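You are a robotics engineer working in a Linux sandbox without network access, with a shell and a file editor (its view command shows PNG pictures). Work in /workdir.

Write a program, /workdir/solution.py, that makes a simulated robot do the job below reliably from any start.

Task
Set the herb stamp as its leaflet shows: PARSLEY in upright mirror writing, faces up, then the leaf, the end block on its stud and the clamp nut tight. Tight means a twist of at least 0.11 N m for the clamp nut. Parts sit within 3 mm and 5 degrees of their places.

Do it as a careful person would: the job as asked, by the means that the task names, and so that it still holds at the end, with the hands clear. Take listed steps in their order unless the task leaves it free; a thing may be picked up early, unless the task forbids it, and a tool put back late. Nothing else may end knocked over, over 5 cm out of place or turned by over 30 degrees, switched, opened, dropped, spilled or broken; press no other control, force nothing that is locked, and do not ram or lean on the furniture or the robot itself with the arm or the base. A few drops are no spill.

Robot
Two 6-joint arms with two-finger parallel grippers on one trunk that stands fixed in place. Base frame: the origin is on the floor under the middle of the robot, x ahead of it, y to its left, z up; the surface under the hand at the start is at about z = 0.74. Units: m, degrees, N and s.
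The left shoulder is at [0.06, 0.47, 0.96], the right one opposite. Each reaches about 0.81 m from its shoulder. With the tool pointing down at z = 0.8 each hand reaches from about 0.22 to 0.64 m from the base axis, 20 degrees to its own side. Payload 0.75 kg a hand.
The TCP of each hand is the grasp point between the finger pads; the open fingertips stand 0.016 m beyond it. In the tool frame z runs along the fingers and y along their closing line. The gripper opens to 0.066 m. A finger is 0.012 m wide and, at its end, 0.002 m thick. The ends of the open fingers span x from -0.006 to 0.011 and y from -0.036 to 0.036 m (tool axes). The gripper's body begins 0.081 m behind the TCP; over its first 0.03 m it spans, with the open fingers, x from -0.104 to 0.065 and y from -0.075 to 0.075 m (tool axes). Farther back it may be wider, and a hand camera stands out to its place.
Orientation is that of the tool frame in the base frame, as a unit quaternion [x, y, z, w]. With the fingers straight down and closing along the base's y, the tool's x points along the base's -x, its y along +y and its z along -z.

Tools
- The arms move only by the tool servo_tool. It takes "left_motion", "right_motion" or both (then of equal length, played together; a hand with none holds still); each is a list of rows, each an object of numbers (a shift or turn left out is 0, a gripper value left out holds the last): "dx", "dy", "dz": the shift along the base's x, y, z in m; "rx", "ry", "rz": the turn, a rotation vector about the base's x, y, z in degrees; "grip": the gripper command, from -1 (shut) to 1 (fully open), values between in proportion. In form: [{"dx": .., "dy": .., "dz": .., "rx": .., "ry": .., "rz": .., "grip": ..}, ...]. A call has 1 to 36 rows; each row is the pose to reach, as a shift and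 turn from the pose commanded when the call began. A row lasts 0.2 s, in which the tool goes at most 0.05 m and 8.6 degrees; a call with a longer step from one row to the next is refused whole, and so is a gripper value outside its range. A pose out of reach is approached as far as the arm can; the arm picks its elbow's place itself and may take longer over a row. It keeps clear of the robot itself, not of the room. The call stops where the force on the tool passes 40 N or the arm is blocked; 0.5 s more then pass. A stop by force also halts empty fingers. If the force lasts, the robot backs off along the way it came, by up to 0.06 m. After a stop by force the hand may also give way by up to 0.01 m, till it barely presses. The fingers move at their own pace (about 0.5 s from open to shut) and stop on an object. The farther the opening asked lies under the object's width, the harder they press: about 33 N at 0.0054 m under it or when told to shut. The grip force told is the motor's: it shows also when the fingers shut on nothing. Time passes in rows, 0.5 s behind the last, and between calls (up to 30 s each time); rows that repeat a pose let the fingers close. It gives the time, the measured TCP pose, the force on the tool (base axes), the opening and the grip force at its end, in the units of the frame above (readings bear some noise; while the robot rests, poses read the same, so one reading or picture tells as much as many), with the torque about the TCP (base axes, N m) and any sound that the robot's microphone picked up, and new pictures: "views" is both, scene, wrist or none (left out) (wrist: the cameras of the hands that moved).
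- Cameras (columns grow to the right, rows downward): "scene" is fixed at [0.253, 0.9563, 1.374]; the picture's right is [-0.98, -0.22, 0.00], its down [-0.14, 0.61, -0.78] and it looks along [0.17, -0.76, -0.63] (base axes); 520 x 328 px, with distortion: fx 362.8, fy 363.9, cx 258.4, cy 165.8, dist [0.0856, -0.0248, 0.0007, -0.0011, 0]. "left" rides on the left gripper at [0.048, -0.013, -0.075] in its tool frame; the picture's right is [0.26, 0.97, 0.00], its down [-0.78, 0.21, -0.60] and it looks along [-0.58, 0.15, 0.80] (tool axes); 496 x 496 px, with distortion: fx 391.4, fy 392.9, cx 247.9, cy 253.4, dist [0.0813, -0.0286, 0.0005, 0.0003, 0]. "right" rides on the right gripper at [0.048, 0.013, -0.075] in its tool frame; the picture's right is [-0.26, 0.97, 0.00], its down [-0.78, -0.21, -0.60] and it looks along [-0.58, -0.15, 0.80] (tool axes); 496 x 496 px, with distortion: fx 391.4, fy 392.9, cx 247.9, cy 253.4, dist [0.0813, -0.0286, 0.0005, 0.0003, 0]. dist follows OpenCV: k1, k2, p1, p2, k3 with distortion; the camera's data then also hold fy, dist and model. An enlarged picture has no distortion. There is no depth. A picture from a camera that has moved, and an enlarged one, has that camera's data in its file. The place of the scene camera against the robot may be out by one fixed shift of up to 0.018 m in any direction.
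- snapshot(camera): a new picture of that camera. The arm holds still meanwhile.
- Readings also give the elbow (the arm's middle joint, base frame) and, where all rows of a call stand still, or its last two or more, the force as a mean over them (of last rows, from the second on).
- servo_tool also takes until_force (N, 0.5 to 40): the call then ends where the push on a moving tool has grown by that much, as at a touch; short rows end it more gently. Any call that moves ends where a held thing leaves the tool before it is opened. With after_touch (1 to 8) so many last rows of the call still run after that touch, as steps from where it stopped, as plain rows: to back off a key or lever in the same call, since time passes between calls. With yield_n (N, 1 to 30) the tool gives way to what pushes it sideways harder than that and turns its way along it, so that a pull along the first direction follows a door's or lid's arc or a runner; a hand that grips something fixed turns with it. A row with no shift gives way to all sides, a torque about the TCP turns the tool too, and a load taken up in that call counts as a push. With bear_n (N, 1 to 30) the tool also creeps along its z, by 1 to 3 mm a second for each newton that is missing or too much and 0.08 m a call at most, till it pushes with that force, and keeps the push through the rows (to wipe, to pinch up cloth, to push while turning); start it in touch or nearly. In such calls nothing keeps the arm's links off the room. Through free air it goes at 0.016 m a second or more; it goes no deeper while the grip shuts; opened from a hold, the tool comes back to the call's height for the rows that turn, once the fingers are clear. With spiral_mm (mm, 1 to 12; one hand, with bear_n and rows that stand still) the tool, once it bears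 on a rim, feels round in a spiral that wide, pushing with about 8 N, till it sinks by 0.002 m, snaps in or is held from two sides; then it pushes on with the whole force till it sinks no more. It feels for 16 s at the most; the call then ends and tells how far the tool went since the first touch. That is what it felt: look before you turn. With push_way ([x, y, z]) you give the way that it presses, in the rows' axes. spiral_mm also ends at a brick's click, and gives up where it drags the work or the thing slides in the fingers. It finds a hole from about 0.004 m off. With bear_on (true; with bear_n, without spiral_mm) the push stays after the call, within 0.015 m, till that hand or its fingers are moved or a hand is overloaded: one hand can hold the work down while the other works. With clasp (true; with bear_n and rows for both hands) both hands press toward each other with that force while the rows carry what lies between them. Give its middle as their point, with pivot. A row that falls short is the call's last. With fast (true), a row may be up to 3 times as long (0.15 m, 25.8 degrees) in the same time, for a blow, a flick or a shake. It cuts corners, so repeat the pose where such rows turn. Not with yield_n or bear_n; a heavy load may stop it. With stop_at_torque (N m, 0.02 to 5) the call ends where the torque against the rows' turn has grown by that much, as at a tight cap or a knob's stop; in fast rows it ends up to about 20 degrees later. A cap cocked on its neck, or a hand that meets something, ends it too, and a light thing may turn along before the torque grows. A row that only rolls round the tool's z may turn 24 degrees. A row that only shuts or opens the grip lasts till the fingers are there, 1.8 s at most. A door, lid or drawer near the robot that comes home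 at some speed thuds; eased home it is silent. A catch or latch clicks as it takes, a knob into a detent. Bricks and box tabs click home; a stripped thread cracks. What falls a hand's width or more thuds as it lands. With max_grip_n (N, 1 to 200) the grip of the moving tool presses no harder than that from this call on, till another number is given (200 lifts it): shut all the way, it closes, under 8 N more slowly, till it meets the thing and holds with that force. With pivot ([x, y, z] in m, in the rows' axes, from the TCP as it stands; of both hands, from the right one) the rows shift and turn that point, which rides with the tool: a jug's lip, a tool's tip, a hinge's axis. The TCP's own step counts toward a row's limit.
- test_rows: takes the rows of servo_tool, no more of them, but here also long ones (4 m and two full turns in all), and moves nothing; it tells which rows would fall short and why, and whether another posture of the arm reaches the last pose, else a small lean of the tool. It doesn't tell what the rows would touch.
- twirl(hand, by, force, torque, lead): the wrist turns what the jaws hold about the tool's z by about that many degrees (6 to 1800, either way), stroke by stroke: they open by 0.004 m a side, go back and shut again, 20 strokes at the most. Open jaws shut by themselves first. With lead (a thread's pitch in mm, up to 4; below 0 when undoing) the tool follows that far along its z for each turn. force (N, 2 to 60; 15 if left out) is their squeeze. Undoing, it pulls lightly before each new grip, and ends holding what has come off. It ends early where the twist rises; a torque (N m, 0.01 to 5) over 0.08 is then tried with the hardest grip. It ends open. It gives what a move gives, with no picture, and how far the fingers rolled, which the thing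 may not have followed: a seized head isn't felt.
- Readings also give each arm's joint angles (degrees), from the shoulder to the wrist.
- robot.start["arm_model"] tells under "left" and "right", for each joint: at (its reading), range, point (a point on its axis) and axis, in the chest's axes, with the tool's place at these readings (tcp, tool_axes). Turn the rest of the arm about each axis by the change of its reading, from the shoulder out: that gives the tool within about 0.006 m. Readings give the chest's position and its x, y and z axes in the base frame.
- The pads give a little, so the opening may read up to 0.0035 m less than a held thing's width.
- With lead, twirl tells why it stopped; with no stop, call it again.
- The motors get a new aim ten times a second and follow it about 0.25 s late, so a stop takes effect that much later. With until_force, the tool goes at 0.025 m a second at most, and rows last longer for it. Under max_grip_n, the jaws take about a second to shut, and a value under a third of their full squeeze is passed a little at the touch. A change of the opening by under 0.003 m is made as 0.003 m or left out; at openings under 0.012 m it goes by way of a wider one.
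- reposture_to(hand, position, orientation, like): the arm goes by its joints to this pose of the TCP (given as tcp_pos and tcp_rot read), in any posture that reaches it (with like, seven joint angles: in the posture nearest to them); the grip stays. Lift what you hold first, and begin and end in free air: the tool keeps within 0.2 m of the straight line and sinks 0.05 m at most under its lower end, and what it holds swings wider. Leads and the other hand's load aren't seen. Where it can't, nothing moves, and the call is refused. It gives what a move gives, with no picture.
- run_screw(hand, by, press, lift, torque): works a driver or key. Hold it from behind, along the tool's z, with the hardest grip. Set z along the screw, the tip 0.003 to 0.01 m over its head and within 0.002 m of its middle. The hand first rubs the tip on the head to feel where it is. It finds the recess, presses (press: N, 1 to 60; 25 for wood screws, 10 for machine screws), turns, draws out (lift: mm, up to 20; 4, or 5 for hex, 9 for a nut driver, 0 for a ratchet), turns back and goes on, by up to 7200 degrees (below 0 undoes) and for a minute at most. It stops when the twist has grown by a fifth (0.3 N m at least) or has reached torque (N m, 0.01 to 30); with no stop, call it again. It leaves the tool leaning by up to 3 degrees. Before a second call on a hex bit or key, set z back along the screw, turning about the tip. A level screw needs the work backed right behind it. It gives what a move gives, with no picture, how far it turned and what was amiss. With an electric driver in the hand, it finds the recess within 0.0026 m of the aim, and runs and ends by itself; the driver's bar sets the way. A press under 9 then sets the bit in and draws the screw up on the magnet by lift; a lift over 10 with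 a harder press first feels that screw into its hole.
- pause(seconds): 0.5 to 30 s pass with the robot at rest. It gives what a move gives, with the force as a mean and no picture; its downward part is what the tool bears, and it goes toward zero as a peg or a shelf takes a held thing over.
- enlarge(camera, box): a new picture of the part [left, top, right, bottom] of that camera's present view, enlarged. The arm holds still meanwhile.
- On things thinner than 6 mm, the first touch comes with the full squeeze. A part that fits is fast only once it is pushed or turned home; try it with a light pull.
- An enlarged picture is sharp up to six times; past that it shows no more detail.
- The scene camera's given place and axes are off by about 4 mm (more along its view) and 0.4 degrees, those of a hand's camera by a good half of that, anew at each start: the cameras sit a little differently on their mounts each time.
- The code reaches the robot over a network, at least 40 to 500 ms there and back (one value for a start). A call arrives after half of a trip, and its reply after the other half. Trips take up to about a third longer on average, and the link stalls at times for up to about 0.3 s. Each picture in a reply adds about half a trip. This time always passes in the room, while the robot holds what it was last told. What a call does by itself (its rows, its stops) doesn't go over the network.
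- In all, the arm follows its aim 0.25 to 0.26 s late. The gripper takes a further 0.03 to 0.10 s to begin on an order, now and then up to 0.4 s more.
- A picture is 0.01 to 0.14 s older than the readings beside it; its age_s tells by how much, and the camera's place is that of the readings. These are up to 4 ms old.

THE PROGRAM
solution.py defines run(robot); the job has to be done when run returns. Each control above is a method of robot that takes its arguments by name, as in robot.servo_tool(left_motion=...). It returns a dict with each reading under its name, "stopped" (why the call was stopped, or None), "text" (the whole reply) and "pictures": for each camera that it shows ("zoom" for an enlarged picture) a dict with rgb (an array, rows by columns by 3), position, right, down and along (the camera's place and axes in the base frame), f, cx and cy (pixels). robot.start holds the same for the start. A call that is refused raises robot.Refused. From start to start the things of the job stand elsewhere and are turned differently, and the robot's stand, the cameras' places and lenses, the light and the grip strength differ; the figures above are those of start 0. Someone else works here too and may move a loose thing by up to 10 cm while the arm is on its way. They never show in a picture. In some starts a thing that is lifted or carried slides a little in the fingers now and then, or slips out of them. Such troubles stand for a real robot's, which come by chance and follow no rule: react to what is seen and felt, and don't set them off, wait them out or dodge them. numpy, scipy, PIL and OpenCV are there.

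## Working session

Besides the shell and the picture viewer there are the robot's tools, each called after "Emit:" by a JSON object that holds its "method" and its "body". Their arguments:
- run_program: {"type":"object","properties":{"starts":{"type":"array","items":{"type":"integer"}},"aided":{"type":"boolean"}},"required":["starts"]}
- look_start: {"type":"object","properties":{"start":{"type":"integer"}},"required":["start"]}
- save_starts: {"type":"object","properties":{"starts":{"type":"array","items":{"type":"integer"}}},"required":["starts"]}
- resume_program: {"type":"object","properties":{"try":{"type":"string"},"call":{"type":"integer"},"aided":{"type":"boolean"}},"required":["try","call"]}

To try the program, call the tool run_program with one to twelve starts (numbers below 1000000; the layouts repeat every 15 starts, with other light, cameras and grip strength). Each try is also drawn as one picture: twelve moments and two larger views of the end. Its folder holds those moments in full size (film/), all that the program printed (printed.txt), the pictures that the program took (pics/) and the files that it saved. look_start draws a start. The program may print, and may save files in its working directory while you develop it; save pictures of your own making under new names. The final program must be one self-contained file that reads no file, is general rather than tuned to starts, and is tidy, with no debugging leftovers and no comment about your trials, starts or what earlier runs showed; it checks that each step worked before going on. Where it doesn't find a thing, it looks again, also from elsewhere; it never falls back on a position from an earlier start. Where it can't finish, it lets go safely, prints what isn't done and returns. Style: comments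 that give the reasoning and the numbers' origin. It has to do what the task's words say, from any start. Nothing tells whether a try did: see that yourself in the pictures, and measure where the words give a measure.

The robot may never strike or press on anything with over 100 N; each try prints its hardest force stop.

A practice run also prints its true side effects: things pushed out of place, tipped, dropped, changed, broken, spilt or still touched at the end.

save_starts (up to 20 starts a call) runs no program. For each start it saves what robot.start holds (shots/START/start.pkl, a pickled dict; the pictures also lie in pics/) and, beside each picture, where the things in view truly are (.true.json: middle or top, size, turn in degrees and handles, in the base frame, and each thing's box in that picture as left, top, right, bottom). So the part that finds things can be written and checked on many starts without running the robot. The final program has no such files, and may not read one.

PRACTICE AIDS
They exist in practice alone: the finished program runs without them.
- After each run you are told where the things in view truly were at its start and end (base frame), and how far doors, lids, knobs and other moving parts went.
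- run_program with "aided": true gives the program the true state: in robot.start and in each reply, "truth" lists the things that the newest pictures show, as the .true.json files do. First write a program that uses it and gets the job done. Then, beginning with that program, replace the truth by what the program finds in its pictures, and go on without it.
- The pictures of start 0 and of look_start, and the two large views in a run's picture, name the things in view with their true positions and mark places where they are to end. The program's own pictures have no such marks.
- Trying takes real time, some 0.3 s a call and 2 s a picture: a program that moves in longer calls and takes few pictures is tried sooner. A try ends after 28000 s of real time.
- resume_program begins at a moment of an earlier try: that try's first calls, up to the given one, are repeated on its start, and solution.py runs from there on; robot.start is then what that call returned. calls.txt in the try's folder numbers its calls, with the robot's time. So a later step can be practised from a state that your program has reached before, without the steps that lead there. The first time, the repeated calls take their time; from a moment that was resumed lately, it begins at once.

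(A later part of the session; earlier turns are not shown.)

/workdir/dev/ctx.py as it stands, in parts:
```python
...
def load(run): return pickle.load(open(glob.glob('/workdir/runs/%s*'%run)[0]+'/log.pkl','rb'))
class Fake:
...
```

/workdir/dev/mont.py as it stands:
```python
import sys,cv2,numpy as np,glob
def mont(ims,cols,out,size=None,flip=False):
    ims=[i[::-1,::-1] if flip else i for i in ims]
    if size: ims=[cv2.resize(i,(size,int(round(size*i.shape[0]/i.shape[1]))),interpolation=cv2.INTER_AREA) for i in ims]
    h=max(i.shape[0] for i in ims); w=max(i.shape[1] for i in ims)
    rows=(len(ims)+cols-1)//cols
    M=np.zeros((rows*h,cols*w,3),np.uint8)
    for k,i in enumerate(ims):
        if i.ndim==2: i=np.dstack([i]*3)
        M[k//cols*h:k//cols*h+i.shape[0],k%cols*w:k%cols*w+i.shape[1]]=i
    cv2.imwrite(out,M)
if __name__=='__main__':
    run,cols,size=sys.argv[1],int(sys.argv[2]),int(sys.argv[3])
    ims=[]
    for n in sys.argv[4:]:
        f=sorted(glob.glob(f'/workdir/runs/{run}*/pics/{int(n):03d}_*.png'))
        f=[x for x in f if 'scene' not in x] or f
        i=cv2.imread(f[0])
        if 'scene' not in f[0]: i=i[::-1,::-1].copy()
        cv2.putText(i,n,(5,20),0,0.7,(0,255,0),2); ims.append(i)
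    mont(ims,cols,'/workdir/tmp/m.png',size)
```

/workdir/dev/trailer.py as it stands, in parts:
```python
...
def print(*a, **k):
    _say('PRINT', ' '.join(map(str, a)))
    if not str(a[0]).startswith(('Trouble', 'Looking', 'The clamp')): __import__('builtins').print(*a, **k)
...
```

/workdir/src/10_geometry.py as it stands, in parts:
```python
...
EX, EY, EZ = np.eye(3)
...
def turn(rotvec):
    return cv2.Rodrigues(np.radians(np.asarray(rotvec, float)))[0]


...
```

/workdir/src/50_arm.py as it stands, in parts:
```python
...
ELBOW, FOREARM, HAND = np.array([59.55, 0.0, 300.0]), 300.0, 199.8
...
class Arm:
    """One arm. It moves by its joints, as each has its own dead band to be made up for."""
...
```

```bash
cd /workdir; cat src/90_job*
```

```text
# ---------------------------------------------------------------------------------------------
# Looking about, and handling things
# ---------------------------------------------------------------------------------------------

class Worker:
    def __init__(self, robot):
        self.hands = [Hand(robot, side) for side in ("left", "right")]
        self.bench, self.calibration = Bench(), Calibration(self.hands)
        self.planner = Planner(self.bench, self.hands)

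    def park(self, hand):
        """Takes the hand out of the other's way and out of its sight."""
        place = tool((260, np.sign(hand.shoulder[1]) * 600, HIGH), 0)
        if np.linalg.norm(hand.pose[:3, 3] - place[:3, 3]) > 40:
            hand.travel(place)

    def travel(self, hand, target, opening=None):
        for other in self.hands:
            if other is not hand:
                self.park(other)
        hand.travel(target, opening)

    def look_over(self, near, radius, height, hands=None):
        """Pictures that together show the table within radius of that point."""
        shots = []
        for hand, pose in self.planner.lookouts(near, radius, height, hands or self.hands):
            self.travel(hand, pose, FULL_OPENING)
            shots.append((hand, hand.shoot()))
        return shots

    def calibrate(self, shots):
        for hand, shot in shots:
            view = hand.develop(shot)
            for fit in self.bench.standing(view):
                self.calibration.add(view, fit, self.bench.blocks[fit.shape.name])
        if shots and self.calibration.sightings:
            self.calibration.solve()

    def more_landmarks(self, hand):
        """A hand that has seen too few blocks to know its tilt also looks at the nearest ones."""
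        places = sorted(self.calibration.places.values(), key=lambda place: flat_distance(place, hand.shoulder))
        if not places or np.diag(hand.offset_doubt)[3:5].max() < 0.9 ** 2:
            return []
        return self.look_over(np.mean(places[:4], axis=0), 190, HIGH, [hand])

    def survey(self, height):
        """Finds everything on the table. The first time, it also calibrates cameras and arms."""
        bench, shots = self.bench, self.look_over(MIDDLE, WHOLE, height)
        if bench.floor is None:
            for hand in self.hands:
                hand.calibrate_camera([shot for taker, shot in shots if taker is hand])
            self.calibrate(shots)
            for hand in self.hands:
                self.calibrate(self.more_landmarks(hand))
        views = [hand.develop(shot) for hand, shot in shots]
        for name in bench.in_pockets:
            bench.find(bench.blocks[name], views, MIDDLE, WHOLE, (False,))
        loose = [thing for thing in (bench.holder, *bench.parts) if not thing.in_place]
        # All that stands is found first, so that none of it is taken for something fallen.
        for fallen in (False, True):
            # Fallen blocks look alike, so one that was seen lying keeps its name while it lies there.
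            loose = [thing for thing in loose if not (fallen and thing.pose is not None and not thing.upright
                                                      and bench.find(thing, views, thing.middle, 30, (True,)))]
            loose = [thing for thing in loose if not bench.find(thing, views, MIDDLE, WHOLE, (fallen,))]
            for thing in loose:
                thing.lost = True
        bench.floor = Floor(views, bench.known())

    def seek(self, thing):
        """Looks for a thing round where it was, and then all over the table."""
        print("Looking for the", thing.name)
        if thing.pose is not None:
            for radius, height in ((130, HIGH - 25), (200, HIGH)):
                views = [hand.develop(shot) for hand, shot in self.look_over(thing.middle, radius, height)]
                if self.bench.find(thing, views, thing.middle, radius):
                    return
        for height in (HIGH - 25, HIGH + 15):
            self.survey(height)
            if not thing.lost:
                return
        raise Defeat(f"the {thing.name} is nowhere to be seen")

    def watch(self, hand, thing, radius, view=None):
        """Looks at the thing from where the hand is."""
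        screens = [(hand.held.shape, hand.pose @ hand.hold)] if hand.held else []
        if not self.bench.follow(view or hand.look(), thing, radius, screens):
            thing.lost = True
            raise Trouble(f"the {thing.name} is not where it was")

    def watch_again(self, hand, thing, radius, view=None):
        """The same, for a move that was planned on the thing's being within radius of its place."""
        before = thing.pose
        self.watch(hand, thing, radius, view)
        if np.linalg.norm(apply(before, thing.corners) - thing.box(), axis=1).max() > 2 * radius:
            raise Trouble(f"the {thing.name} lies otherwise than it seemed to")

    def take(self, thing, grasp):
        hand = grasp.hand
        self.planner.failed.append(grasp.pose(thing))
        self.travel(hand, backed(grasp.pose(thing), HOVER), grasp.opening)
        self.watch_again(hand, thing, 12)
        hand.go(backed(grasp.pose(thing), 30), grasp.pose(thing), pace=12)
        self.watch_again(hand, thing, 5)
        hand.close_in(grasp.pose(thing), (6 if thing.shape is HOLDER else 1.6, 2.5, 2.0))
        hand.shut()
        give = grasp.width - hand.opening
        if not -3.0 < give < 3.8:
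            raise Trouble(f"the fingers missed the {thing.name}")
        if isinstance(thing.shape, Block):
            hand.give = give
        # Across its flutes, the clamp nut is up to 0.9 mm narrower; a thumb nut is 2 mm wider than it.
        if thing.shape is NUT and give < hand.give - 0.7:
            self.bench.note_thumb_nut(thing.pose)
            thing.lost = True
            raise Trouble("that was a thumb nut")
        self.planner.failed.pop()
        # The fingers have turned the thing square and pushed it into the middle.
        place = apply(inverse(hand.pose), thing.pose[:3, 3]) * (1, 0, 1) + grasp.hold[:3, 3] * EY
        hand.held, hand.hold, hand.grasp = thing, frame(grasp.hold[:3, :3], place), grasp

    def look_at_held(self, hand):
        """Measures how the thing sits in the fingers, where it may have slid by some millimetres.
        If the picture doesn't tell, the last measure stands."""
        thing, view = hand.held, hand.look()
        if hand.empty:
            raise Trouble(f"the {thing.name} has slipped out")
        axes = np.kron(np.eye(2), hand.pose[:3, :3])
        slack = axes @ np.diag(np.square([4, 0.7, 4, 0.7, 5, 0.7])) @ axes.T
        fit = track(view, thing.model, hand.pose @ hand.hold, slack, 8)
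        if fit.borne_out:
            hand.hold = inverse(hand.pose) @ fit.pose
        return view

    def let_go(self, hand):
        """The arm is first aimed at where it is, so that it doesn't spring on as the fingers open."""
        hand.move(hand.pose)
        thing, hand.held = hand.held, None
        thing.pose = settled(thing.shape, hand.pose @ hand.hold)
        hand.back_off(hand.grasp.opening)

    def put_down(self, hand, place):
        thing, planned = hand.held, place @ inverse(hand.hold)
        self.travel(hand, hand.raised(planned))
        self.look_at_held(hand)
        place = standing_at(thing.shape, planned @ hand.hold, middle_of(thing.shape, place)[:2])
        for _ in range(2):
            hand.go(shift(z=-0.5) @ place @ inverse(hand.hold), pace=10)
            above = (hand.pose @ hand.hold)[2, 3] - place[2, 3]
            if above < 3:
                break
        if above > 6:
            self.planner.taken.append(place[:2, 3])
            raise Trouble(f"something lies where the {thing.name} was to go")
        self.let_go(hand)
        if thing.model is BARE_BLOCK:
            # Only now can its glyph be read, and that from above.
            thing.lost = True
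        else:
            self.watch(hand, thing, 8)


# ---------------------------------------------------------------------------------------------
# The job
# ---------------------------------------------------------------------------------------------

class Job(Worker):
    # The nut's strokes use the last joint's range, but for 10 degrees at each end.
    stroke_end = JOINT_HIGH[5] - 10
    # The twist aimed at, about half of what makes the fingers slip, and the least that will do:
    # the task's 0.11 N m and the reading's noise.
    full_twist, least_twist = 0.22, 0.15

    def __init__(self, robot):
        super().__init__(robot)
        self.setter, self.checked = None, False

    def awkward(self, hand):
        return awkwardness(hand, self.bench.holder.pose[:2, 3], heading(self.bench.holder.pose[:3, 0]))

    def choose_setter(self):
        """The hand that does the setting is the one for which the least has to be moved."""
        def toil(hand):
            drag = self.planner.dragging(hand)[0] if self.awkward(hand) > 0 else 0
            return 0.4 * drag + 100 * sum(beyond_reach(hand, part.middle[:2]) > 25 for part in self.bench.parts)
        self.setter = min(self.hands, key=toil)

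    def ferry(self, thing, keep_off=()):
        """Brings a part to a free spot, upright and turned so that the setter can take it."""
        grasp, end = self.planner.ferrying(thing, self.setter, keep_off)
        if grasp is None:
            raise Defeat(f"the {thing.name} is out of reach")
        self.take(thing, grasp)
        self.put_down(grasp.hand, end @ grasp.hold)

    def bring_holder(self):
        """The holder is too heavy to lift at arm's length, so it is drawn over the table."""
        holder, (_, grasp, path, in_the_way) = self.bench.holder, self.planner.dragging(self.setter)
        if grasp is None:
            raise Defeat("the holder is out of reach")
        for part in in_the_way:
            self.ferry(part, [apply(pose, (x, 0, 0))[:2] for pose in path for x in range(-100, 101, 20)])
        self.take(holder, grasp)
        hand, rise = grasp.hand, shift(z=holder.pose[2, 3] - path[0][2, 3] + 0.5)
        self.checked = False
        hand.go(*[rise @ pose @ inverse(hand.hold) for pose in path[2::2]], pace=10)
        self.let_go(hand)
        self.watch(hand, holder, 12)

    def inspect(self):
        """Looks over the stamp. A part that isn't seen in its place is looked at from elsewhere."""
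        hand, bench = self.setter, self.bench
        doubtful = [part for part in bench.parts if part.in_place]
        for x, radius in ((-55, 12), (-100, 5), (20, 5)):
            lookout = bench.holder.pose @ tool((x, 0, 105), 0)
            if hand.spare(lookout) > 1.5:
                self.travel(hand, lookout, FULL_OPENING)
                view = hand.look()
                self.watch(hand, bench.holder, radius, view)
                doubtful = [part for part in doubtful if not bench.sits(view, part)]
                if not doubtful:
                    break
        self.checked = True
        if doubtful:
            # Whatever was set after it has to come out again.
            for part in bench.parts[bench.parts.index(doubtful[0]):]:
                part.lost, part.in_place = part in doubtful, False
            raise Trouble(f"the {doubtful[0].name} is not in its place")

    # --- Putting parts in. Poses are the held part's, in the holder's axes. ---

    def hold_at(self, *places, **options):
        hand = self.setter
        hand.go(*[self.bench.holder.pose @ place @ inverse(hand.hold) for place in places], **options)
        return self.held_at()

    def held_at(self):
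        return (inverse(self.bench.holder.pose) @ self.setter.pose @ self.setter.hold)[:3, 3]

    def line_up(self, place, tolerance):
        """Carries the held part over the holder and lowers it to that pose. Part and holder are
        measured in the same picture, so the arm's errors drop out."""
        hand, holder = self.setter, self.bench.holder
        self.travel(hand, hand.raised(holder.pose @ place @ inverse(hand.hold)))
        self.watch_again(hand, holder, 8, self.look_at_held(hand))
        if angle_between(hand.hold[:3, 2], -EZ) > 14:
            raise Trouble(f"the {hand.held.name} has turned in the fingers")
        self.hold_at(place, pace=12)
        self.watch_again(hand, holder, 3, self.look_at_held(hand))
        hand.close_in(holder.pose @ place @ inverse(hand.hold), tolerance)

    def set_block(self, block):
        """The channel leaves 0.4 mm a side, less than the arm is sure of. So the block goes in
        aslant: its low edge first, then sideways against the wall, then upright. That is done
        7 mm short of its place; it is then slid up against the row."""
        def place(x, y, z, roll=0):
            return block.seat @ frame(turn(EX * roll), (x, y, z))

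        depth = HOLDER.rim - HOLDER.floor
        self.line_up(place(-7, 1.8, depth + 4, 6), (2.5, 1.2, 2.0))
        self.hold_at(place(-7, 1.8, depth - 1.5, 6), pace=3, touching=True)
        for sweep in (2.0, 4.0):
            self.hold_at(place(-7, -sweep, depth - 2.5, 6), place(-7, -sweep, 3, 3), place(-7, 0, 0.5),
                         pace=2, touching=True)
            self.look_at_held(self.setter)
            if self.held_at()[2] < HOLDER.floor + depth / 2:
                break
        else:
            raise Trouble(f"the {block.name} stays on the rim")
        # Across its own line the arm pushes with only 0.35 N per mm, and a wall's rub holds the
        # block back. So it is wagged, and aimed ever farther till it has closed up the row.
        for beyond in (3, 6, 10, 15):
            wag = [place(beyond, y, 2) for y in (1, -1, 0)]
            if self.hold_at(*wag, pace=2, touching=True)[0] > block.seat[0, 3] + 0.3:
                return

    def set_on_stud(self, part):
        """The hole leaves under a millimetre. If the part lands on the stud's top, it is rubbed
        round on it in growing circles, pressed by the arm's springiness, till it sinks."""
        entry = shift(*part.seat[:2, 3], HOLDER.stud_top)
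        self.line_up(shift(z=3) @ entry, (0.8, 0.8, 2.0))
        pressed = shift(z=-4.5) @ entry
        for radius in (0, 1.0, 1.6, 2.4, 3.2):
            circle = [shift(*turn(EZ * angle) @ (radius, 0, 0)) @ pressed for angle in range(0, 361, 45) if radius]
            miss = self.hold_at(*circle, pressed, pace=0.9 if radius else 2, touching=True) - entry[:3, 3]
            # The nut sinks 3 mm before its thread begins.
            if miss[2] < -1.8:
                return
            pressed = shift(*np.clip(-miss[:2], -2.5, 2.5)) @ pressed
        raise Trouble(f"the {part.name} doesn't go on the stud")

    def set_end_block(self, part):
        """It is let down till the fingertips meet the rim; the stud guides it the rest of the way."""
        self.set_on_stud(part)
        for twists in ((0,), (2, -2, 0), (4, -4, 0)):
            places = [shift(z=2.5) @ part.seat @ frame(turn(EZ * twist)) for twist in twists]
            if self.hold_at(*places, pace=3, touching=True)[2] < HOLDER.rim - 1:
                return
        raise Trouble("the end block stays on the rim")

    def set_part(self, part, grasp):
        hand = self.setter
        self.take(part, grasp)
        self.checked = False
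        if part.shape is NUT:
            # It is round, so it can go on with the camera looking along the holder.
            hand.hold[:3, :3] = DOWN
            self.set_on_stud(part)
            part.pose, hand.held = shift(*apply(hand.pose, hand.hold[:3, 3])), None
            self.tighten()
            return
        (self.set_end_block if part.shape is END_BLOCK else self.set_block)(part)
        self.let_go(hand)
        part.in_place = True

    # --- The nut ---

    def grip_nut(self):
        """Takes the nut on its stud in line with the last joint, the fingertips 5 mm over the end block."""
        hand, nut = self.setter, self.bench.nut
        self.watch(hand, nut, 5)
        if not self.bench.on_stud(nut):
            raise Trouble("the clamp nut is off its stud")
        height = (self.bench.holder.pose @ nut.seat)[2, 3] + 5 + TIP_NEAR[2]
        target = tool((*nut.pose[:2, 3], height), yaw_of(hand.pose)) @ shift(x=-1)
        hand.close_in(target, (1.3, 2.0, 1.8))
        hand.shut()
        if hand.opening < 2 * NUT.radius - 5:
            raise Trouble("the fingers missed the clamp nut")

    def tighten(self):
        """Runs the nut down, which takes 6.4 turns. The fingers open only a little between the
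        strokes, so that they pass the leaf."""
        hand, nut, opening, idle = self.setter, self.bench.nut, 2 * NUT.radius + 12, []
        for _ in range(16):
            if not hand.roll(self.stroke_end, sink=2.0, stop_at_torque=0.15):
                idle.append(hand.twist)
            elif self.nut_gap() > 2.5:
                # It binds before it is down, so it is undone by that stroke.
                hand.roll(-self.stroke_end, sink=-2.0)
            elif self.twist_home(np.median(idle or [0.06])):
                hand.back_off(opening)
                nut.in_place = True
                return
            hand.grip(opening)
            hand.roll(-self.stroke_end, sink=-2.0)
            self.grip_nut()
        raise Trouble("the clamp nut doesn't come tight")

    def nut_gap(self):
        """How far the nut is above the end block."""
        self.watch(self.setter, self.bench.nut, 3)
        return self.bench.nut.pose[2, 3] - (self.bench.holder.pose @ self.bench.nut.seat)[2, 3]

    def twist_home(self, idle):
        """After a stop the wrist turns back a little, so the last twist is made in small steps and
        measured. idle is the reading that the joint's own friction gives."""
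        hand, twists = self.setter, [0.0]
        for _ in range(24):
            roll = hand.backward(hand.command)[5] + 1.5
            if roll > JOINT_HIGH[5] or hand.roll(roll) or hand.empty:
                return False
            twists.append(hand.twist - idle)
            # Two readings are averaged, as one may be off by 0.04 N m.
            most = np.convolve(twists, (0.5, 0.5), "valid").max()
            if most > self.full_twist or twists[-1] > self.full_twist + 0.08:
                break
        print(f"The clamp nut took a twist of {most:.2f} N m")
        return most > self.least_twist

    def tighten_again(self):
        hand = self.setter
        self.travel(hand, backed(tool(self.bench.nut.middle, heading(self.bench.holder.pose[:3, 0])), HOVER),
                    2 * NUT.radius + 12)
        self.watch(hand, self.bench.nut, 8)
        hand.go(tool(self.bench.nut.middle + 14 * EZ, yaw_of(hand.pose)), pace=12)
        self.checked = False
        self.grip_nut()
        self.tighten()

    # --- The whole ---

    def step(self):
        """Does the next thing that is to be done, and tells whether there was any."""
        bench = self.bench
        lost = next((thing for thing in (bench.holder, *bench.parts) if thing.lost), None)
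        part = next((part for part in bench.parts if not part.in_place), None)
        if lost:
            self.seek(lost)
        elif self.setter is None:
            self.choose_setter()
        elif self.awkward(self.setter) > (10 if part is bench.parts[0] else 30):
            self.bring_holder()
        elif not self.checked:
            self.inspect()
        elif part is None:
            return False
        elif bench.on_stud(bench.nut):
            if part is not bench.nut:
                raise Defeat(f"the nut is on, but the {part.name} is not in its place")
            self.tighten_again()
        elif stray := bench.stray(part):
            self.ferry(stray)
        elif (grasp := self.planner.setting_grasp(part, self.setter)) and grasp.cost < 150:
            self.set_part(part, grasp)
        else:
            self.ferry(part)
        return True

    def recover(self):
        """Empties the hands and takes them up from the table."""
        for hand in self.hands:
            thing = hand.held
            if thing and hand.empty:
                thing.pose, thing.lost, hand.held = hand.pose @ hand.hold, True, None
                self.checked = False
            elif thing is self.bench.holder:
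                self.let_go(hand)
                thing.lost = True
            elif thing:
                end = self.planner.ferrying(thing, self.setter, held=hand.grasp)[1]
                self.put_down(hand, thing.pose if end is None else end @ hand.grasp.hold)
            if apply(hand.pose, TIP_FAR)[2] < CARRY - 8:
                hand.back_off(min(max(hand.opening, 24) + 14, FULL_OPENING))

    def work(self):
        """Without mishaps the job takes about 35 steps."""
        troubles = 0
        for _ in range(100):
            try:
                if troubles:
                    self.recover()
                if self.bench.floor is None:
                    self.survey(HIGH)
                elif not self.step():
                    return
                troubles = 0
            except Trouble as trouble:
                print("Trouble:", trouble)
                troubles += 1
                if troubles > 7 or sum(hand.bumps for hand in self.hands) > 4:
                    raise Defeat(str(trouble)) from trouble
        raise Defeat("too much went wrong")

    def withdraw(self):
        for _ in range(3):
            try:
                self.recover()
                for hand in self.hands:
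                    self.park(hand)
                return
            except Trouble as trouble:
                print("Trouble:", trouble)


def run(robot):
    job = Job(robot)
    try:
        job.work()
        print("The stamp is set and the clamp nut is tight.")
    except Defeat as defeat:
        print(f"Not done, as {defeat}. Still to be set:",
              ", ".join(part.name for part in job.bench.parts if not part.in_place))
    job.withdraw()
```

```bash
cd /workdir; cat src/70_bench* src/40_shapes*
```

```text
# ---------------------------------------------------------------------------------------------
# What lies where on the table
# ---------------------------------------------------------------------------------------------

class Thing:
    """A thing and where it was last seen. level is the height that it stands on, and its doubt."""

    def __init__(self, shape, level=(TABLE, 0.5)):
        self.shape, self.name, self.level, self.pose = shape, shape.name, level, None
        self.corners, self.seat = corners(shape.low, shape.high), None
        # A fallen block's glyph can't be read, so it is followed as a bare block.
        self.model, self.lost, self.in_place = shape, True, False

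    def seen_at(self, fit):
        self.model, self.lost = fit.shape, False
        self.pose = shift(*fit.pose[:3, 3]) if isinstance(fit.shape, Nut) else settled(fit.shape, fit.pose)

    @property
    def upright(self):
        return self.pose[2, 2] > 0.9

    @property
    def middle(self):
        return middle_of(self.shape, self.pose)

    def box(self, margin=0.0):
        return apply(self.pose, corners(self.shape.low - margin, self.shape.high + margin))


class Floor:
    """Where the table is bare but for the known things: it is grey and has no sharp edges."""
    grid = Grid((200, -620), (880, 740), 0.5)

    def __init__(self, views, things):
        votes, voters = 0, 1e-6
        for view in views:
            hidden = np.zeros(self.grid.xy.shape[:2], np.float32)
            for thing in things:
                if view.shows(thing.box()).any():
                    paint(hidden, self.grid.cells(view.on_level(view.project(thing.box(7)), TABLE)), 1)
            light = view.map("light")
            marked = np.abs(blur(light, 1.0) - blur(light, 3.0)) > 0.035
            marked |= np.abs(view.map("r-g")) + np.abs(view.map("g-b")) > 0.3
            marked = cv2.dilate((marked * cv2.erode(view.clear, disc(8))).astype(np.float32), disc(4))
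            bare = (self.grid.lay(view, marked, TABLE) < 0.2) | (hidden > 0)
            weight = cv2.erode(shown_on(view, self.grid, TABLE), disc(4)) * (1 - 0.99 * hidden)
            votes, voters = votes + weight * bare, voters + weight
        # Smooth patches within a thing's outline are cut off from the table by that outline.
        bare = cv2.morphologyEx((votes / voters > 0.4).astype(np.uint8), cv2.MORPH_OPEN, disc(3))
        self.bare = np.zeros_like(bare)
        self.bare[tuple(max(blobs(bare), key=len).T[::-1])] = 1
        # Specks are streaks in the table's surface, or shadows.
        for pixels in blobs(1 - self.bare):
            if len(pixels) < 450 * self.grid.scale ** 2:
                self.bare[tuple(pixels.T[::-1])] = 1

    def heights(self, things):
        """How high each cell is built over. The board is the highest of the unnamed low things."""
        heights = (1 - self.bare.astype(np.float32)) * 14
        for thing in sorted(things, key=lambda thing: thing.box()[:, 2].max()):
            paint(heights, self.grid.cells(thing.box()), thing.box()[:, 2].max() - TABLE)
        return heights

    def room(self, things):
        """How far each cell is from anything on the table."""
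        free = (self.heights(things) == 0).astype(np.uint8)
        return cv2.distanceTransform(free, cv2.DIST_L2, 5) / self.grid.scale


def settled(shape, pose):
    """The pose, set level about its middle if the thing rests on a face, as it mostly does."""
    axis = np.argmax(np.abs(pose[2, :3]))
    tilt = swing(pose[:3, axis] * np.sign(pose[2, axis]), EZ)
    if np.linalg.norm(tilt) > 10:
        return pose
    middle = middle_of(shape, pose)
    return frame(turn(tilt), middle) @ shift(*-middle) @ pose


def colour_merit(view, shape, pose):
    """Whether the shape covers the right stuff. A fallen block must also have no glyph on top,
    and stand out from what it lies on, as the letter board's pockets are of its size and colour."""
    box = apply(pose, corners(shape.low + 3, shape.high - 3))
    shares = np.array(list(itertools.product((0.05, 1), repeat=4)))
    top = view.project(shares @ box[np.argsort(box[:, 2])[4:]] / shares.sum(1, keepdims=True) + 3 * EZ)
    stuff = view.map(shape.stuff)
    merit = ramp(sample(stuff, np.vstack([top, view.project(box)])).mean(), 0.15, 0.4)
    if shape is not BARE_BLOCK:
        return merit
    ring = view.project(apply(pose, corners(shape.low - 4, shape.high + 4)))
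    ring = cv2.convexHull(ring.astype(np.float32))[:, 0]
    lighter = np.median(sample(view.map("light"), top)) - np.median(sample(view.map("light"), ring))
    stands_out = max(ramp(sample(stuff, ring).mean(), 0.8, 0.5), ramp(lighter, 0.1, 0.3))
    return merit * stands_out * ramp(sample(view.map("red"), top).mean(), 0.2, 0.08)


def with_face_at_red_end(view, pose):
    """Of a lying block's two ends, the face is at the one that shows red, else at the hidden one."""
    def redness(pose):
        relief = Grid((-6, -8), (6, 8), 1.0).points(Block.body + Block.relief - 0.5).reshape(-1, 3)
        hidden = behind_box(relief, apply(inverse(pose), view.eye), Block.low, (*Block.high[:2], Block.body))
        return (sample(view.map("red"), view.project(apply(pose, relief[~hidden]))) - 0.1).sum()

    up = pose[2, :3]
    return max(pose, pose @ shift(z=Block.body / 2) @ frame(turn(180 * up)) @ shift(z=-Block.body / 2), key=redness)


def right_way_round(view, fit, screens=(), margin=0.0):
    """The holder, the end block, the leaf and the S look much the same when turned end for end.
    The fit is turned so if the evidence for that is greater by the margin."""
    if fit.shape.name not in ("holder", "end block", "leaf", "S"):
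        return fit
    other = fit_shape(close_up(view, fit.shape, fit.pose), fit.shape, fit.pose @ frame(turn(180 * EZ)),
                      (2, 2, 2, 1, 1, 2), reach=3.0, screens=screens)
    gain = sum(other.evidence[k] - fit.evidence[k] for k in (GLYPH, HOLE, STUD))
    if isinstance(fit.shape, Block):
        gain += 5 * (face_likeness(view, fit.shape, other.pose) - face_likeness(view, fit.shape, fit.pose))
    return other if gain > margin else fit


class Bench:
    """The things of the job, the look-alikes near them, and how to tell each in a view."""
    # The blocks on the letter board stand in pockets, about 8 mm above the table.
    in_pockets = ("T", "F", "V", "B")
    good_merit = 0.68

    def __init__(self):
        self.reader = FaceReader()
        self.blocks = {name: Thing(block, (TABLE + 8, 4.0) if name in self.in_pockets else (TABLE, 0.5))
                       for name, block in BLOCKS.items()}
        self.holder, self.end_block, self.nut = Thing(HOLDER), Thing(END_BLOCK), Thing(NUT)
        self.parts = [self.blocks[name] for name in (*"PARSLEY", "leaf")] + [self.end_block, self.nut]
        self.thumb_nuts, self.floor = [], None
        # Where each part belongs, in the holder's axes. The blocks close up from the far end.
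        for k, block in enumerate(self.parts[:8]):
            block.seat = shift(HOLDER.channel_x1 - (2 * k + 1) * Block.high[0], 0, HOLDER.floor)
        self.end_block.seat = shift(HOLDER.stud_x - END_BLOCK.hole_x, 0, HOLDER.floor)
        self.nut.seat = shift(HOLDER.stud_x, 0, HOLDER.floor + END_BLOCK.high[2])

    def known(self, *but):
        things = [*self.blocks.values(), self.holder, self.end_block, self.nut, *self.thumb_nuts]
        return [thing for thing in things if thing.pose is not None and thing not in but]

    def standing(self, view):
        if view.blocks is None:
            view.blocks = [fit for fit in self.reader.standing_blocks(view) if fit.merit > 0.88]
        return view.blocks

    def sightings(self, view, thing, near, radius, fallen):
        """Fits of what may be the thing within radius of near, each with a merit from 0 to 1."""
        shape, ups = thing.shape, [EZ]
        taken = [other.middle for other in self.thumb_nuts]
        if isinstance(shape, Block) and not fallen:
            return [fit for fit in self.standing(view) if fit.shape is shape]
        if shape is HOLDER and self.parts[0].in_place:
            return self.filled_holders(view)
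        if isinstance(shape, Block):
            taken += [middle_of(fit.shape, fit.pose) for fit in self.standing(view)]
            taken += [other.middle for other in self.known(thing, self.holder) if not other.lost]
            shape, ups = BARE_BLOCK, [EX, EY, -EZ]
        elif fallen:
            ups = [EY] if shape is END_BLOCK else []
        found = [self.examine(view, shape, pose) for up in ups
                 for pose in search(view, shape, resting(shape, up), near, radius, 5, taken)]
        return [fit for fit in found if fit.merit > self.good_merit]

    def filled_holders(self, view):
        """A holder with blocks in it no longer looks like one, but they tell where it is."""
        found = []
        for fit in self.standing(view):
            block = self.blocks[fit.shape.name]
            if block.in_place:
                pose = settled(HOLDER, fit.pose @ inverse(block.seat))
                found.append(track(view, HOLDER, pose, (6, 6, 3, 1, 1, 4), 8, self.screens(self.holder, pose)))
                found[-1].merit = found[-1].support * ramp(found[-1].seen, 0.1, 0.3)
        return found

    def examine(self, view, shape, pose):
        """Fits a shape that the search has proposed, and judges it."""
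        patch, far = close_up(view, shape, pose), np.linalg.norm(pose[:3, 3] - view.eye)
        slack = (0.1 * far,) * 3 + (2, 2, 10)
        fit = fit_shape(patch, shape, pose, slack, reach=5.0 + 2.0 * (far < 200))
        if fit.support > 0.4:
            fit = right_way_round(view, fit)
        # A thing of another size comes out at a wrong height, by a share of its distance.
        fit.raised = (middle_of(shape, fit.pose) - middle_of(shape, pose))[2] / far
        fit.merit = (fit.support * colour_merit(patch, shape, fit.pose) * ramp(fit.seen, 0.3, 0.55)
                     * ramp(fit.raised, 0.25, 0.12) * ramp(fit.raised, -0.09, -0.05))
        if shape is BARE_BLOCK and abs(pose[2, 2]) < 0.5:
            fit.pose = with_face_at_red_end(patch, fit.pose)
        return fit

    def find(self, thing, views, near, radius, postures=(False, True)):
        """Sets the thing's pose from the best sighting in the views, and tells if there was one."""
        for fallen in postures:
            groups = []
            for view in views:
                for fit in self.sightings(view, thing, near, radius, fallen):
                    fit.view = view
                    group = next((g for g in groups if flat_distance(g[0].pose[:3, 3], fit.pose[:3, 3]) < 28), None)
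                    groups.append([fit]) if group is None else group.append(fit)
            groups = [(self.weigh(thing, group), group) for group in groups]
            weight, group = max(groups, key=lambda pair: pair[0], default=(0, None))
            if weight > self.good_merit:
                self.note(thing, max(group, key=lambda fit: fit.merit * (1 + fit.seen)))
                return True
        return False

    def weigh(self, thing, group):
        weight = max(fit.merit for fit in group) + 0.03 * (len({fit.view for fit in group}) - 1)
        if thing is self.nut:
            # The thumb nuts are wider and taller, so they seem 3 to 9 % nearer than they are.
            weight -= 0.2 * ramp(np.median([fit.raised for fit in group]), 0.02, 0.08)
        return weight

    def note(self, thing, fit):
        thing.seen_at(fit)
        for part in self.parts:
            if part.in_place:
                part.pose = self.holder.pose @ part.seat

    def screens(self, thing, holder_pose=None):
        """The parts in the holder, which may hide some of it and of each other."""
        if thing is not self.holder and not thing.in_place:
            return []
        pose = self.holder.pose if holder_pose is None else holder_pose
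        return [(part.shape, pose @ part.seat) for part in self.parts if part.in_place and part is not thing]

    def follow(self, view, thing, radius, screens=()):
        """Brings the pose of a thing up to date that is expected within radius of where it was."""
        screens = [*screens, *self.screens(thing)]
        fit = track(view, thing.model, thing.pose, (radius, radius, radius / 2, 1, 1, radius / 2), radius, screens)
        if fit.support > 0.5 and not (thing is self.holder and self.parts[0].in_place):
            fit = right_way_round(view, fit, screens, 0.15)
        if fit.borne_out:
            self.note(thing, fit)
            return True
        return self.find(thing, [view], thing.middle, 120)

    def sits(self, view, part):
        """Whether the view shows the part in its place. The task allows 3 mm; the channel itself
        keeps a part's turn within 4 degrees. The nut can be off only by its height."""
        seat = self.holder.pose @ part.seat
        slack = (0.5, 0.5, 3, 0.5, 0.5, 0.5) if part is self.nut else (3, 3, 0.3, 0.5, 0.5, 3)
        fit = track(view, part.shape, seat, slack, 3, self.screens(part))
        error = inverse(seat) @ fit.pose
        error[2, 3] = max(error[2, 3], 0)
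        # In the row, little of a block's outline shows, but its glyph does.
        there = face_likeness(view, part.shape, fit.pose) > 0.7 if isinstance(part.shape, Block) else fit.borne_out
        return there and np.linalg.norm(error[:3, 3]) < 2.3 and abs(heading(error[:3, 0])) < 6

    def on_stud(self, nut):
        place = apply(inverse(self.holder.pose), nut.pose[:3, 3])
        return flat_distance(place, nut.seat[:3, 3]) < 8 and HOLDER.rim < place[2] < HOLDER.stud_top + 1

    def stray(self, due):
        """A part, other than the one that is due, that lies in the holder or so close to it that
        the fingers would meet it. Those that were set last come out first."""
        for part in self.parts[::-1]:
            spots = apply(inverse(self.holder.pose), np.vstack([part.box(), part.middle]))
            if part is not due and not part.in_place and (np.abs(spots[:, :2]) < HOLDER.high[:2] + 8).all(1).any():
                return part
        return None

    def note_thumb_nut(self, pose):
        self.thumb_nuts.append(Thing(THUMB_NUT))
        self.thumb_nuts[-1].seen_at(Fit(THUMB_NUT, shift(*pose[:2, 3], TABLE)))


# ---------------------------------------------------------------------------------------------
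# The shapes, measured in enlarged pictures. Each has its origin in the middle of its underside
# and the axes that it has in the finished stamp: x from the stud toward the P, y the letters' up.
# ---------------------------------------------------------------------------------------------

# Outlines of the raised faces as seen from above, in tenths of a millimetre; "|" begins a hole.
# T, F, V and B belong on the letter board and are here so that they aren't taken for others.
GLYPHS = {
    "P": "-51,71 -62,58 -68,39 -67,15 -59,-3 -46,-15 -24,-25 33,-25 33,-83 68,-83 68,83 -16,83 "
         "-39,78 | -31,40 -24,50 -9,55 33,55 33,3 -9,2 -16,4 -26,11 -31,18 -33,31",
    "A": "-18,84 -72,-84 -41,-84 -28,-40 28,-40 41,-84 72,-84 18,84 | 0,52 20,-14 -20,-14",
    "R": "71,83 -23,83 -45,75 -57,64 -62,53 -65,42 -65,29 -62,15 -56,4 -46,-7 -31,-13 -72,-83 "
         "-35,-83 1,-20 38,-20 38,-83 71,-83 | -29,44 -19,53 -9,55 38,55 38,8 -14,9 -22,12 -30,23",
    "S": "-41,78 -57,64 -63,55 -65,41 -33,37 -29,47 -23,53 -8,58 7,58 18,55 26,49 29,42 28,34 "
         "25,28 16,22 -40,8 -54,1 -63,-9 -70,-23 -69,-45 -65,-58 -54,-70 -41,-77 -20,-83 17,-83 "
         "31,-80 49,-72 58,-65 65,-55 70,-39 37,-33 32,-45 25,-52 12,-57 -11,-57 -20,-56 -30,-51 "
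         "-35,-45 -37,-37 -35,-28 -23,-17 31,-5 45,2 55,11 61,23 63,44 58,60 49,70 38,77 20,83 "
         "-15,84",
    "L": "62,83 26,83 26,-55 -62,-55 -62,-83 62,-83",
    "E": "-62,83 -62,55 32,55 32,14 -55,14 -55,-13 32,-13 32,-56 -68,-56 -68,-83 68,-83 68,83",
    "Y": "-72,83 -17,-14 -17,-83 17,-83 17,-14 72,83 37,83 0,13 -37,83",
    "leaf": "0,98 -22,82 -39,62 -51,37 -55,10 -51,-14 -43,-34 -29,-54 -8,-72 -8,-96 8,-96 8,-72 "
            "29,-54 43,-34 51,-14 55,10 51,37 39,62 22,82",
    "T": "-71,83 -71,55 -18,55 -18,-83 18,-83 18,55 71,55 71,83",
    "F": "-61,83 -61,55 26,55 26,5 -59,5 -59,-22 26,-22 26,-83 61,-83 61,83",
    "V": "-72,83 -16,-83 16,-83 72,83 38,83 0,-46 -38,83",
    "B": "71,83 -21,82 -41,77 -56,66 -62,50 -62,28 -52,12 -36,5 -54,-2 -67,-14 -72,-27 -71,-49 "
         "-66,-61 -58,-69 -46,-77 -19,-83 71,-83 | -36,-25 -27,-14 -12,-10 37,-11 37,-56 -18,-56 "
         "-30,-50 -36,-42 | -27,45 -18,53 -8,56 37,56 37,17 -13,17 -21,21 -27,29",
}


class Block:
    """A wooden block with a raised red face. With no name it is the bare block."""
    stuff, symmetry, step, crease_trust = "wood", 180, 1.0, 0.3
    body, relief, rounding = 27.25, 2.5, 0.6
    low, high = np.array([-8.5, -11.0, 0.0]), np.array([8.5, 11.0, 29.75])

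    def __init__(self, name=None):
        self.name = name
        self.face = np.zeros((240, 240), np.float32)
        if name is None:
            return
        rings = [np.array([p.split(",") for p in ring.split()], int)
                 for ring in GLYPHS[name].split("|")]
        cv2.fillPoly(self.face, [ring + 120 for ring in rings], 1.0)
        self.sides = []
        for number, ring in enumerate(rings):
            sign = np.sign(cv2.contourArea(ring.astype(np.float32), True)) * (-1 if number else 1)
            ring = np.c_[ring / 10, np.zeros(len(ring))]
            self.sides += [(a, b, sign * np.cross(unit(b - a), EZ))
                           for a, b in zip(ring, np.roll(ring, -1, 0))]
        self.outlines = {}

    def raised(self, xy):
        return sample(self.face, xy * 10 + 120)

    def behind_face(self, points, eye):
        way = (eye - points) / np.maximum(eye[2] - points[:, 2:], 1.0)
        rise = self.body + self.relief * np.linspace(0.2, 1, 5)[:, None, None] - points[:, 2:]
        return (self.raised((points + way * rise)[..., :2]) > 0.5).any(0)

    def edges(self, eye, step):
        box = box_edges(self.low, (*self.high[:2], self.body), eye, step, self.rounding, 1.5)
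        if self.name is None or eye[2] < self.body + self.relief:
            return box
        key = round(step, 1)
        if key not in self.outlines:
            self.outlines[key] = np.vstack([line_edge(*side, GLYPH, key) for side in self.sides])
        # Red meets wood at the top of a flank that faces away, and at the foot of one that shows.
        outline = self.outlines[key].copy()
        shows = ((eye - outline[:, :3]) * outline[:, 6:9]).sum(1) > 0
        outline[:, 2] = np.where(shows, self.body, self.body + self.relief)
        way = (eye - outline[:, :3]) / (eye[2] - outline[:, 2:3])
        beyond = outline[:, :3] + 0.5 * outline[:, 6:9] + way * (self.body - outline[:, 2:3])
        outline = outline[~self.behind_face(beyond, eye)]
        return np.vstack([box[~self.behind_face(box[:, :3], eye)], outline])


class EndBlock:
    name, stuff, symmetry, step, crease_trust = "end block", "steel", 180, 1.5, 0.5
    rounding, hole_x, hole = 0.8, -12.0, 4.75
    low, high = np.array([-26.0, -11.0, 0.0]), np.array([26.0, 11.0, 16.0])

    def edges(self, eye, step):
        found = [box_edges(self.low, self.high, eye, step, self.rounding, 1.5)]
        for z, seen in ((0, eye[2] < -20), (self.high[2], eye[2] > self.high[2] + 20)):
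            if seen:
                found.append(circle_edge(np.array([self.hole_x, 0, z]), self.hole, HOLE, step / 2))
        return np.vstack(found)


class Nut:
    stuff, symmetry, step, crease_trust = "brass", 1, 1.2, 0.5

    def __init__(self, name, radius, height, hole):
        self.name, self.radius, self.height, self.hole, self.bevel = name, radius, height, hole, 0.4
        self.low, self.high = np.array([-radius, -radius, 0]), np.array([radius, radius, height])

    def edges(self, eye, step):
        return np.vstack([cylinder_edges(0, self.radius, 0, self.height, self.bevel, eye, step),
                          circle_edge(EZ * self.height, self.hole, RIM, step)])


class Holder:
    name, stuff, symmetry, step, crease_trust = "holder", "brass", 180, 2.0, 0.7
    half_length, half_width, rim, floor = 103.0, 19.0, 16.0, 8.0
    channel_x0, channel_x1, channel_half = -97.3, 93.0, 11.4
    stud_x, stud_radius, stud_top = -83.0, 4.0, 35.0
    low, high = np.array([-103.0, -19.0, 0.0]), np.array([103.0, 19.0, 16.0])

    def edges(self, eye, step):
        size = np.array([self.half_length, self.half_width, self.rim])
        outer = box_edges(size * (-1, -1, 0), size, eye, step, trim=4.0)
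        found = [outer[np.abs(outer[:, 5]) < 0.5]]
        ring = np.array([[self.channel_x0, -self.channel_half, 0], [self.channel_x1, -self.channel_half, 0],
                         [self.channel_x1, self.channel_half, 0], [self.channel_x0, self.channel_half, 0]])
        for a, b in zip(ring, np.roll(ring, -1, 0)):
            inward = np.cross(EZ, unit(b - a))
            # Only a wall that faces the eye makes edges: rim and floor have the same sheen.
            if (eye - a) @ inward > 0.04 * np.linalg.norm(eye - (a + b) / 2):
                found += [line_edge(a + EZ * z, b + EZ * z, inward, CREASE, step)
                          for z in (self.rim, self.floor)]
        found = np.vstack(found)
        found[np.abs(found[:, 4]) > 0.5, 9] = END
        reach = np.array([self.stud_radius, self.stud_radius, 0])
        foot = np.array([self.stud_x, 0, self.floor])
        found = found[~behind_box(found[:, :3], eye, foot - reach, foot + reach + EZ * (self.stud_top - self.floor))]
        stud = cylinder_edges(self.stud_x, self.stud_radius, self.floor, self.stud_top - 1, 0.5, eye, step / 2)
        stud[:, 9] = STUD
        return np.vstack([found, stud[stud[:, 2] > self.floor + 1]])


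BLOCKS = {name: Block(name) for name in GLYPHS}
BARE_BLOCK, END_BLOCK, HOLDER = Block(), EndBlock(), Holder()
# The clay extruder's thumb nuts look alike but are larger.
NUT, THUMB_NUT = Nut("clamp nut", 13.0, 12.0, 5.2), Nut("thumb nut", 14.0, 15.0, 5.0)
```

```bash
cd /workdir/dev; ls; cat harvest.py; cat ctx.py; cat pl4.py
```

```text
__pycache__
_e.py
cal1.py
cal2.py
cal3.py
cal4.py
cmd1.py
ctx.py
ed.py
err1.py
err2.py
ex.py
ex2.py
exp_trailer.py
fing.py
fits.py
g1.py
g2.py
g3.py
glyph_extract.py
glyph_poly.py
harvest.py
hv.py
k1.py
kin.py
lib.py
mont.py
pl1.py
pl2.py
pl3.py
pl4.py
plot.py
pr.py
rec.py
replay.py
sm.sh
survey_solution.py
sv.py
sv10.py
sv11.py
sv12.py
sv13.py
sv14.py
sv2.py
sv3.py
sv4.py
sv5.py
sv6.py
sv7.py
sv8.py
sv9.py
sw1.py
t1.py
t2.py
t3.py
t4.py
t5.py
t6.py
t7.py
t8.py
tr.sh
trailer.py
z1.py
"""python harvest.py RUN : replays a run (sources must be unchanged) and stores all track() calls with their views"""
import glob,sys,pickle
exec(compile(''.join(open(f).read() for f in sorted(glob.glob('/workdir/src/[0-9]*.py')))+open('/workdir/dev/trailer.py').read(),'/workdir/solution.py','exec'))
OUT=[]; _t=_track
def track(view,shape,pose,slack,radius,screens=()):
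    fit=_t(view,shape,pose,slack,radius,screens)
    OUT.append(dict(call=len(_D['rec'].log)-1,side=view.hand.side,vpose=view.pose,gains=view.hand.gains,mount=view.hand.mount,name=shape.name,pose=pose,slack=slack,radius=radius,screens=[(s.name,p) for s,p in screens],fit=fit.pose,sup=fit.support,ok=fit.borne_out,by=sys._getframe(1).f_code.co_name))
    return fit
MOVES=[]; _mv=Arm.move; _sd=Arm.send
def send(self,poses,*a,**k):
    self.last_poses=poses; return _sd(self,poses,*a,**k)
def move(self,*T,**k):
    before,sure,lags=self.joints,self.sure,self.lags.copy(); r=_mv(self,*T,**k); P=self.last_poses
    MOVES.append(dict(call=len(_D['rec'].log)-1,side=self.side,before=before,q=self.joints,pushed=self.backward(P[-2]),rest=self.backward(P[-1]),target=self.backward(T[-1])-self.offsets,touch=k.get('touching',False),stopped=r,sure=sure,lags=lags,held=self.held.name if self.held else None,miss=self.pose[:3,3]-T[-1][:3,3]))
    return r
Arm.move,Arm.send=move,send
try: run(None,pickle.load(open(glob.glob('/workdir/runs/%s*'%sys.argv[1])[0]+'/log.pkl','rb')),'/workdir/tmp/re_'+sys.argv[1])
except SystemExit: pass
pickle.dump(MOVES,open('/workdir/tmp/moves_%s.pkl'%sys.argv[1],'wb')); pickle.dump(OUT,open('/workdir/tmp/tracks_%s.pkl'%sys.argv[1],'wb')); __import__('builtins').print(len(OUT))
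"""helpers: replay a run up to a call, keeping the job and all views"""
import glob,sys,pickle,os,io,contextlib
sys.path.insert(0,'/workdir/dev')
exec(compile(''.join(open(f).read() for f in sorted(glob.glob('/workdir/src/[0-9]*.py')))+open('/workdir/dev/trailer.py').read(),'/workdir/solution.py','exec'))
from mont import mont
from builtins import print as say
def load(run): return pickle.load(open(glob.glob('/workdir/runs/%s*'%run)[0]+'/log.pkl','rb'))
class Fake:
    Refused=RuntimeError
    def __init__(s,start): s.start=start
def shots_of(L,hands):
    out={}
    for i,(n,k,r) in enumerate(L):
        for h in hands:
            if n=='servo_tool' and h.side in r.get('pictures',{}):
                h.read(r); rgb=r['pictures'][h.side]['rgb'].astype(np.float32)
                out[i]=(h,(np.clip(cv2.remap(rgb,*h.straighten,cv2.INTER_CUBIC),0,255),h.joints,h.opening))
    return out
def prepared(run):
    """job with calibrated hands, and a function for the view of each call"""
    L=load(run); _D.update(out=open(os.devnull,'w'),dir='/workdir/tmp/re'); _D['rec']=type('R',(),dict(log=[0],truth={}))()
    job=Job(Fake(L[0][2])); S=shots_of(L,job.hands); f='/workdir/tmp/cal_%s.pkl'%run
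    first=[i for i in S if S[i][0].forward(S[i][1][1])[2,3]>940]; first=[i for k,i in enumerate(first) if i==sorted(S)[k]]
    if os.path.exists(f):
        for h,v in zip(job.hands,pickle.load(open(f,'rb'))): h.mount,h.gains,h.offsets=v
    else:
        for h in job.hands: h.calibrate_camera([S[i][1] for i in first if S[i][0] is h])
        job.calibrate([S[i] for i in first]); pickle.dump([(h.mount,h.gains,h.offsets) for h in job.hands],open(f,'wb'))
    return job,L,first,lambda i:S[i][0].develop(S[i][1])
def truth_at(L,i):
    T={}
    for n,k,r in L[:i+1]:
        for t in r.get('truth') or []: T[t['name']]=t
    return T
def drawn(view,fit,tag='',screens=()):
    _overlay(view,fit,screens,'x'); im=cv2.imread('/workdir/tmp/re/fits/x.jpg'); cv2.putText(im,tag,(4,50),0,0.9,(0,255,255),2); return im
fmt=_fmt; D=_D
"""runs Job.step with stubbed handling on true layouts"""
from pl1 import *
import builtins
start=pickle.load(open('/workdir/shots/0/start.pkl','rb'))
class Dry(Job):
    def take(s,thing,g): s.out.append('%s/%s%d'%(thing.name[:4],g.hand.side[0],g.lean)); g.hand.held,g.hand.hold,g.hand.grasp=thing,g.hold,g
    def put_down(s,hand,place):
        t=hand.held; hand.held=None; R=place[:3,:3]; ax=np.argmax(np.abs(R[2])); R=turn(swing(R[:,ax]*np.sign(R[2,ax]),EZ))@R
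        t.pose=standing_at(t.shape,frame(R),middle_of(t.shape,place)[:2]); s.out[-1]+='>' if t.upright else '>lying'
    def bring_holder(s):
        holder,(c,g,path,way)=s.bench.holder,s.planner.dragging(s.setter)
        if g is None: raise Defeat('holder')
        for p in way: s.ferry(p,[apply(pose,(x,0,0))[:2] for pose in path for x in range(-100,101,20)])
        a=s.awkward(s.setter); d=inverse(holder.pose)@path[-1]; holder.pose=path[-1]; s.out.append('DRAG(%s l%d a%d %.0fmm %.0fdeg awk %.0f>%.0f)'%(g.hand.side[0],g.lean,g.along,np.linalg.norm(d[:2,3]),heading(d[:3,0]),a,s.awkward(s.setter)))
    def inspect(s): s.checked=True
    def set_part(s,p,g): p.in_place=True; p.pose=s.bench.holder.pose@p.seat; s.out.append('+%s:%d'%(p.name[:4],g.cost))
    def seek(s,t): s.out.append('(%s?)'%t.name); t.lost=False; t.pose=shift(450,300,TABLE)
for k in map(int,sys.argv[1:]):
    j=Dry(Fake(start)); j.bench=truth_bench(k); j.planner=Planner(j.bench,j.hands); j.out=[]; t0=time.time()
    try:
        for n in range(45):
            if not j.step(): break
        else: j.out.append('LOOP')
    except Defeat as e: j.out.append('DEFEAT %s'%e)
    builtins.print(k,j.setter.side,' '.join(j.out)[:420],'t%.0f'%(time.time()-t0),flush=True)
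```

```bash
cd /workdir/dev; cat > lag1.py <<'E'
import pickle,glob,numpy as np
np.set_printoptions(precision=2,suppress=True,linewidth=200)
for f in sorted(glob.glob('../tmp/moves_030_*.pkl')):
    M=pickle.load(open(f,'rb'))
    free=[m for m in M if not m['touch'] and not m['stopped']]
    print(f,len(M),len(free), 'unsure',sum(not m['sure'] for m in free))
    mis=np.array([np.linalg.norm(m['miss']) for m in free])
    print('  miss pct',np.percentile(mis,[50,75,90,97,100]))
m=M[20]
for k,v in m.items(): print(k,v)
E
python lag1.py
```

```text
../tmp/moves_030_start135.pkl 155 125 unsure 1
  miss pct [1.87 3.29 5.38 6.57 8.55]
../tmp/moves_030_start136.pkl 201 171 unsure 1
  miss pct [ 2.25  3.91  5.14  8.02 11.25]
../tmp/moves_030_start137.pkl 262 232 unsure 1
  miss pct [ 2.05  3.47  5.67  8.21 14.32]
../tmp/moves_030_start139.pkl 212 182 unsure 1
  miss pct [ 2.12  3.66  5.68  7.52 10.17]
../tmp/moves_030_start141.pkl 184 151 unsure 1
  miss pct [ 2.04  3.1   5.82  7.08 13.67]
../tmp/moves_030_start142.pkl 197 168 unsure 1
  miss pct [ 1.99  3.17  5.05  8.37 12.4 ]
../tmp/moves_030_start144.pkl 336 296 unsure 24
  miss pct [ 2.98  6.32 14.84 20.29 23.28]
../tmp/moves_030_start145.pkl 222 194 unsure 6
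  miss pct [ 2.13  3.23  4.61  8.7  19.87]
call 44
side right
before [ 60.64  48.4   32.69  -1.59 119.58   1.4 ]
q [ 53.48  46.13  38.    -9.31 115.38 -22.9 ]
pushed [ 53.21  44.37  37.01  -9.4  115.85 -23.34]
rest [ 53.46  44.76  36.64  -9.31 115.89 -23.08]
target [ 53.45  45.68  37.11  -9.46 115.98 -23.15]
touch False
stopped None
sure True
lags [[ 0.01  0.26]
 [-0.92  0.39]
 [-0.47  0.37]
 [ 0.15  0.09]
 [-0.08  0.04]
 [ 0.08  0.26]]
held None
miss [-0.66  0.15 -8.19]
```

```bash
cd /workdir/dev; cat > lag2.py <<'E'
import pickle,glob,numpy as np
import matplotlib; matplotlib.use('Agg'); import matplotlib.pyplot as plt
from ctx import *
start=pickle.load(open('/workdir/shots/0/start.pkl','rb')); A={s:Arm(Fake(start),s) for s in('left','right')}
def levers(a,q):
    R=turn(EY*q[1]); e=R@ELBOW; R=R@turn(EY*(q[2]-90)); w=e+R[:,0]*FOREARM
    R=R@turn(EX*q[3])@turn(EY*q[4]); t=w+R[:,0]*HAND
    return e[0],w[0],t[0]
F=sorted(glob.glob('../tmp/moves_030_*.pkl'))
fig,ax=plt.subplots(4,len(F),figsize=(20,11))
for c,f in enumerate(F):
    M=[m for m in pickle.load(open(f,'rb')) if not m['touch'] and not m['stopped']]
    for side,mk in(('left','o'),('right','x')):
        X=[m for m in M if m['side']==side]
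        if not X: continue
        lev=np.array([levers(A[side],m['q']) for m in X]); lag=np.array([m['pushed']-m['q'] for m in X]); way=np.sign(np.round(np.array([m['pushed']-m['rest'] for m in X]),3)); went=np.array([m['q']-m['before'] for m in X])
        for r,(j,x) in enumerate(((0,lev[:,1]),(1,lev[:,1]),(2,lev[:,1]-lev[:,0]),(4,lev[:,2]-lev[:,1]))):
            ok=(np.abs(went[:,j])>0.3)&(way[:,j]!=0)
            ax[r,c].scatter(x[ok],lag[ok,j],c=np.where(way[ok,j]>0,'r','b'),marker=mk,s=10); ax[r,c].grid(True)
            ax[r,c].set_ylim([(-1,1),(-3,1),(-2,1),(-1,1)][r])
    ax[0,c].set_title(f[-12:-4])
plt.tight_layout(); plt.savefig('../tmp/m.png',dpi=80)
E
python lag2.py
```

```text
Traceback (most recent call last):
  File "/workdir/dev/lag2.py", line 2, in <module>
    import matplotlib; matplotlib.use('Agg'); import matplotlib.pyplot as plt
    ^^^^^^^^^^^^^^^^^
ModuleNotFoundError: No module named 'matplotlib'
```

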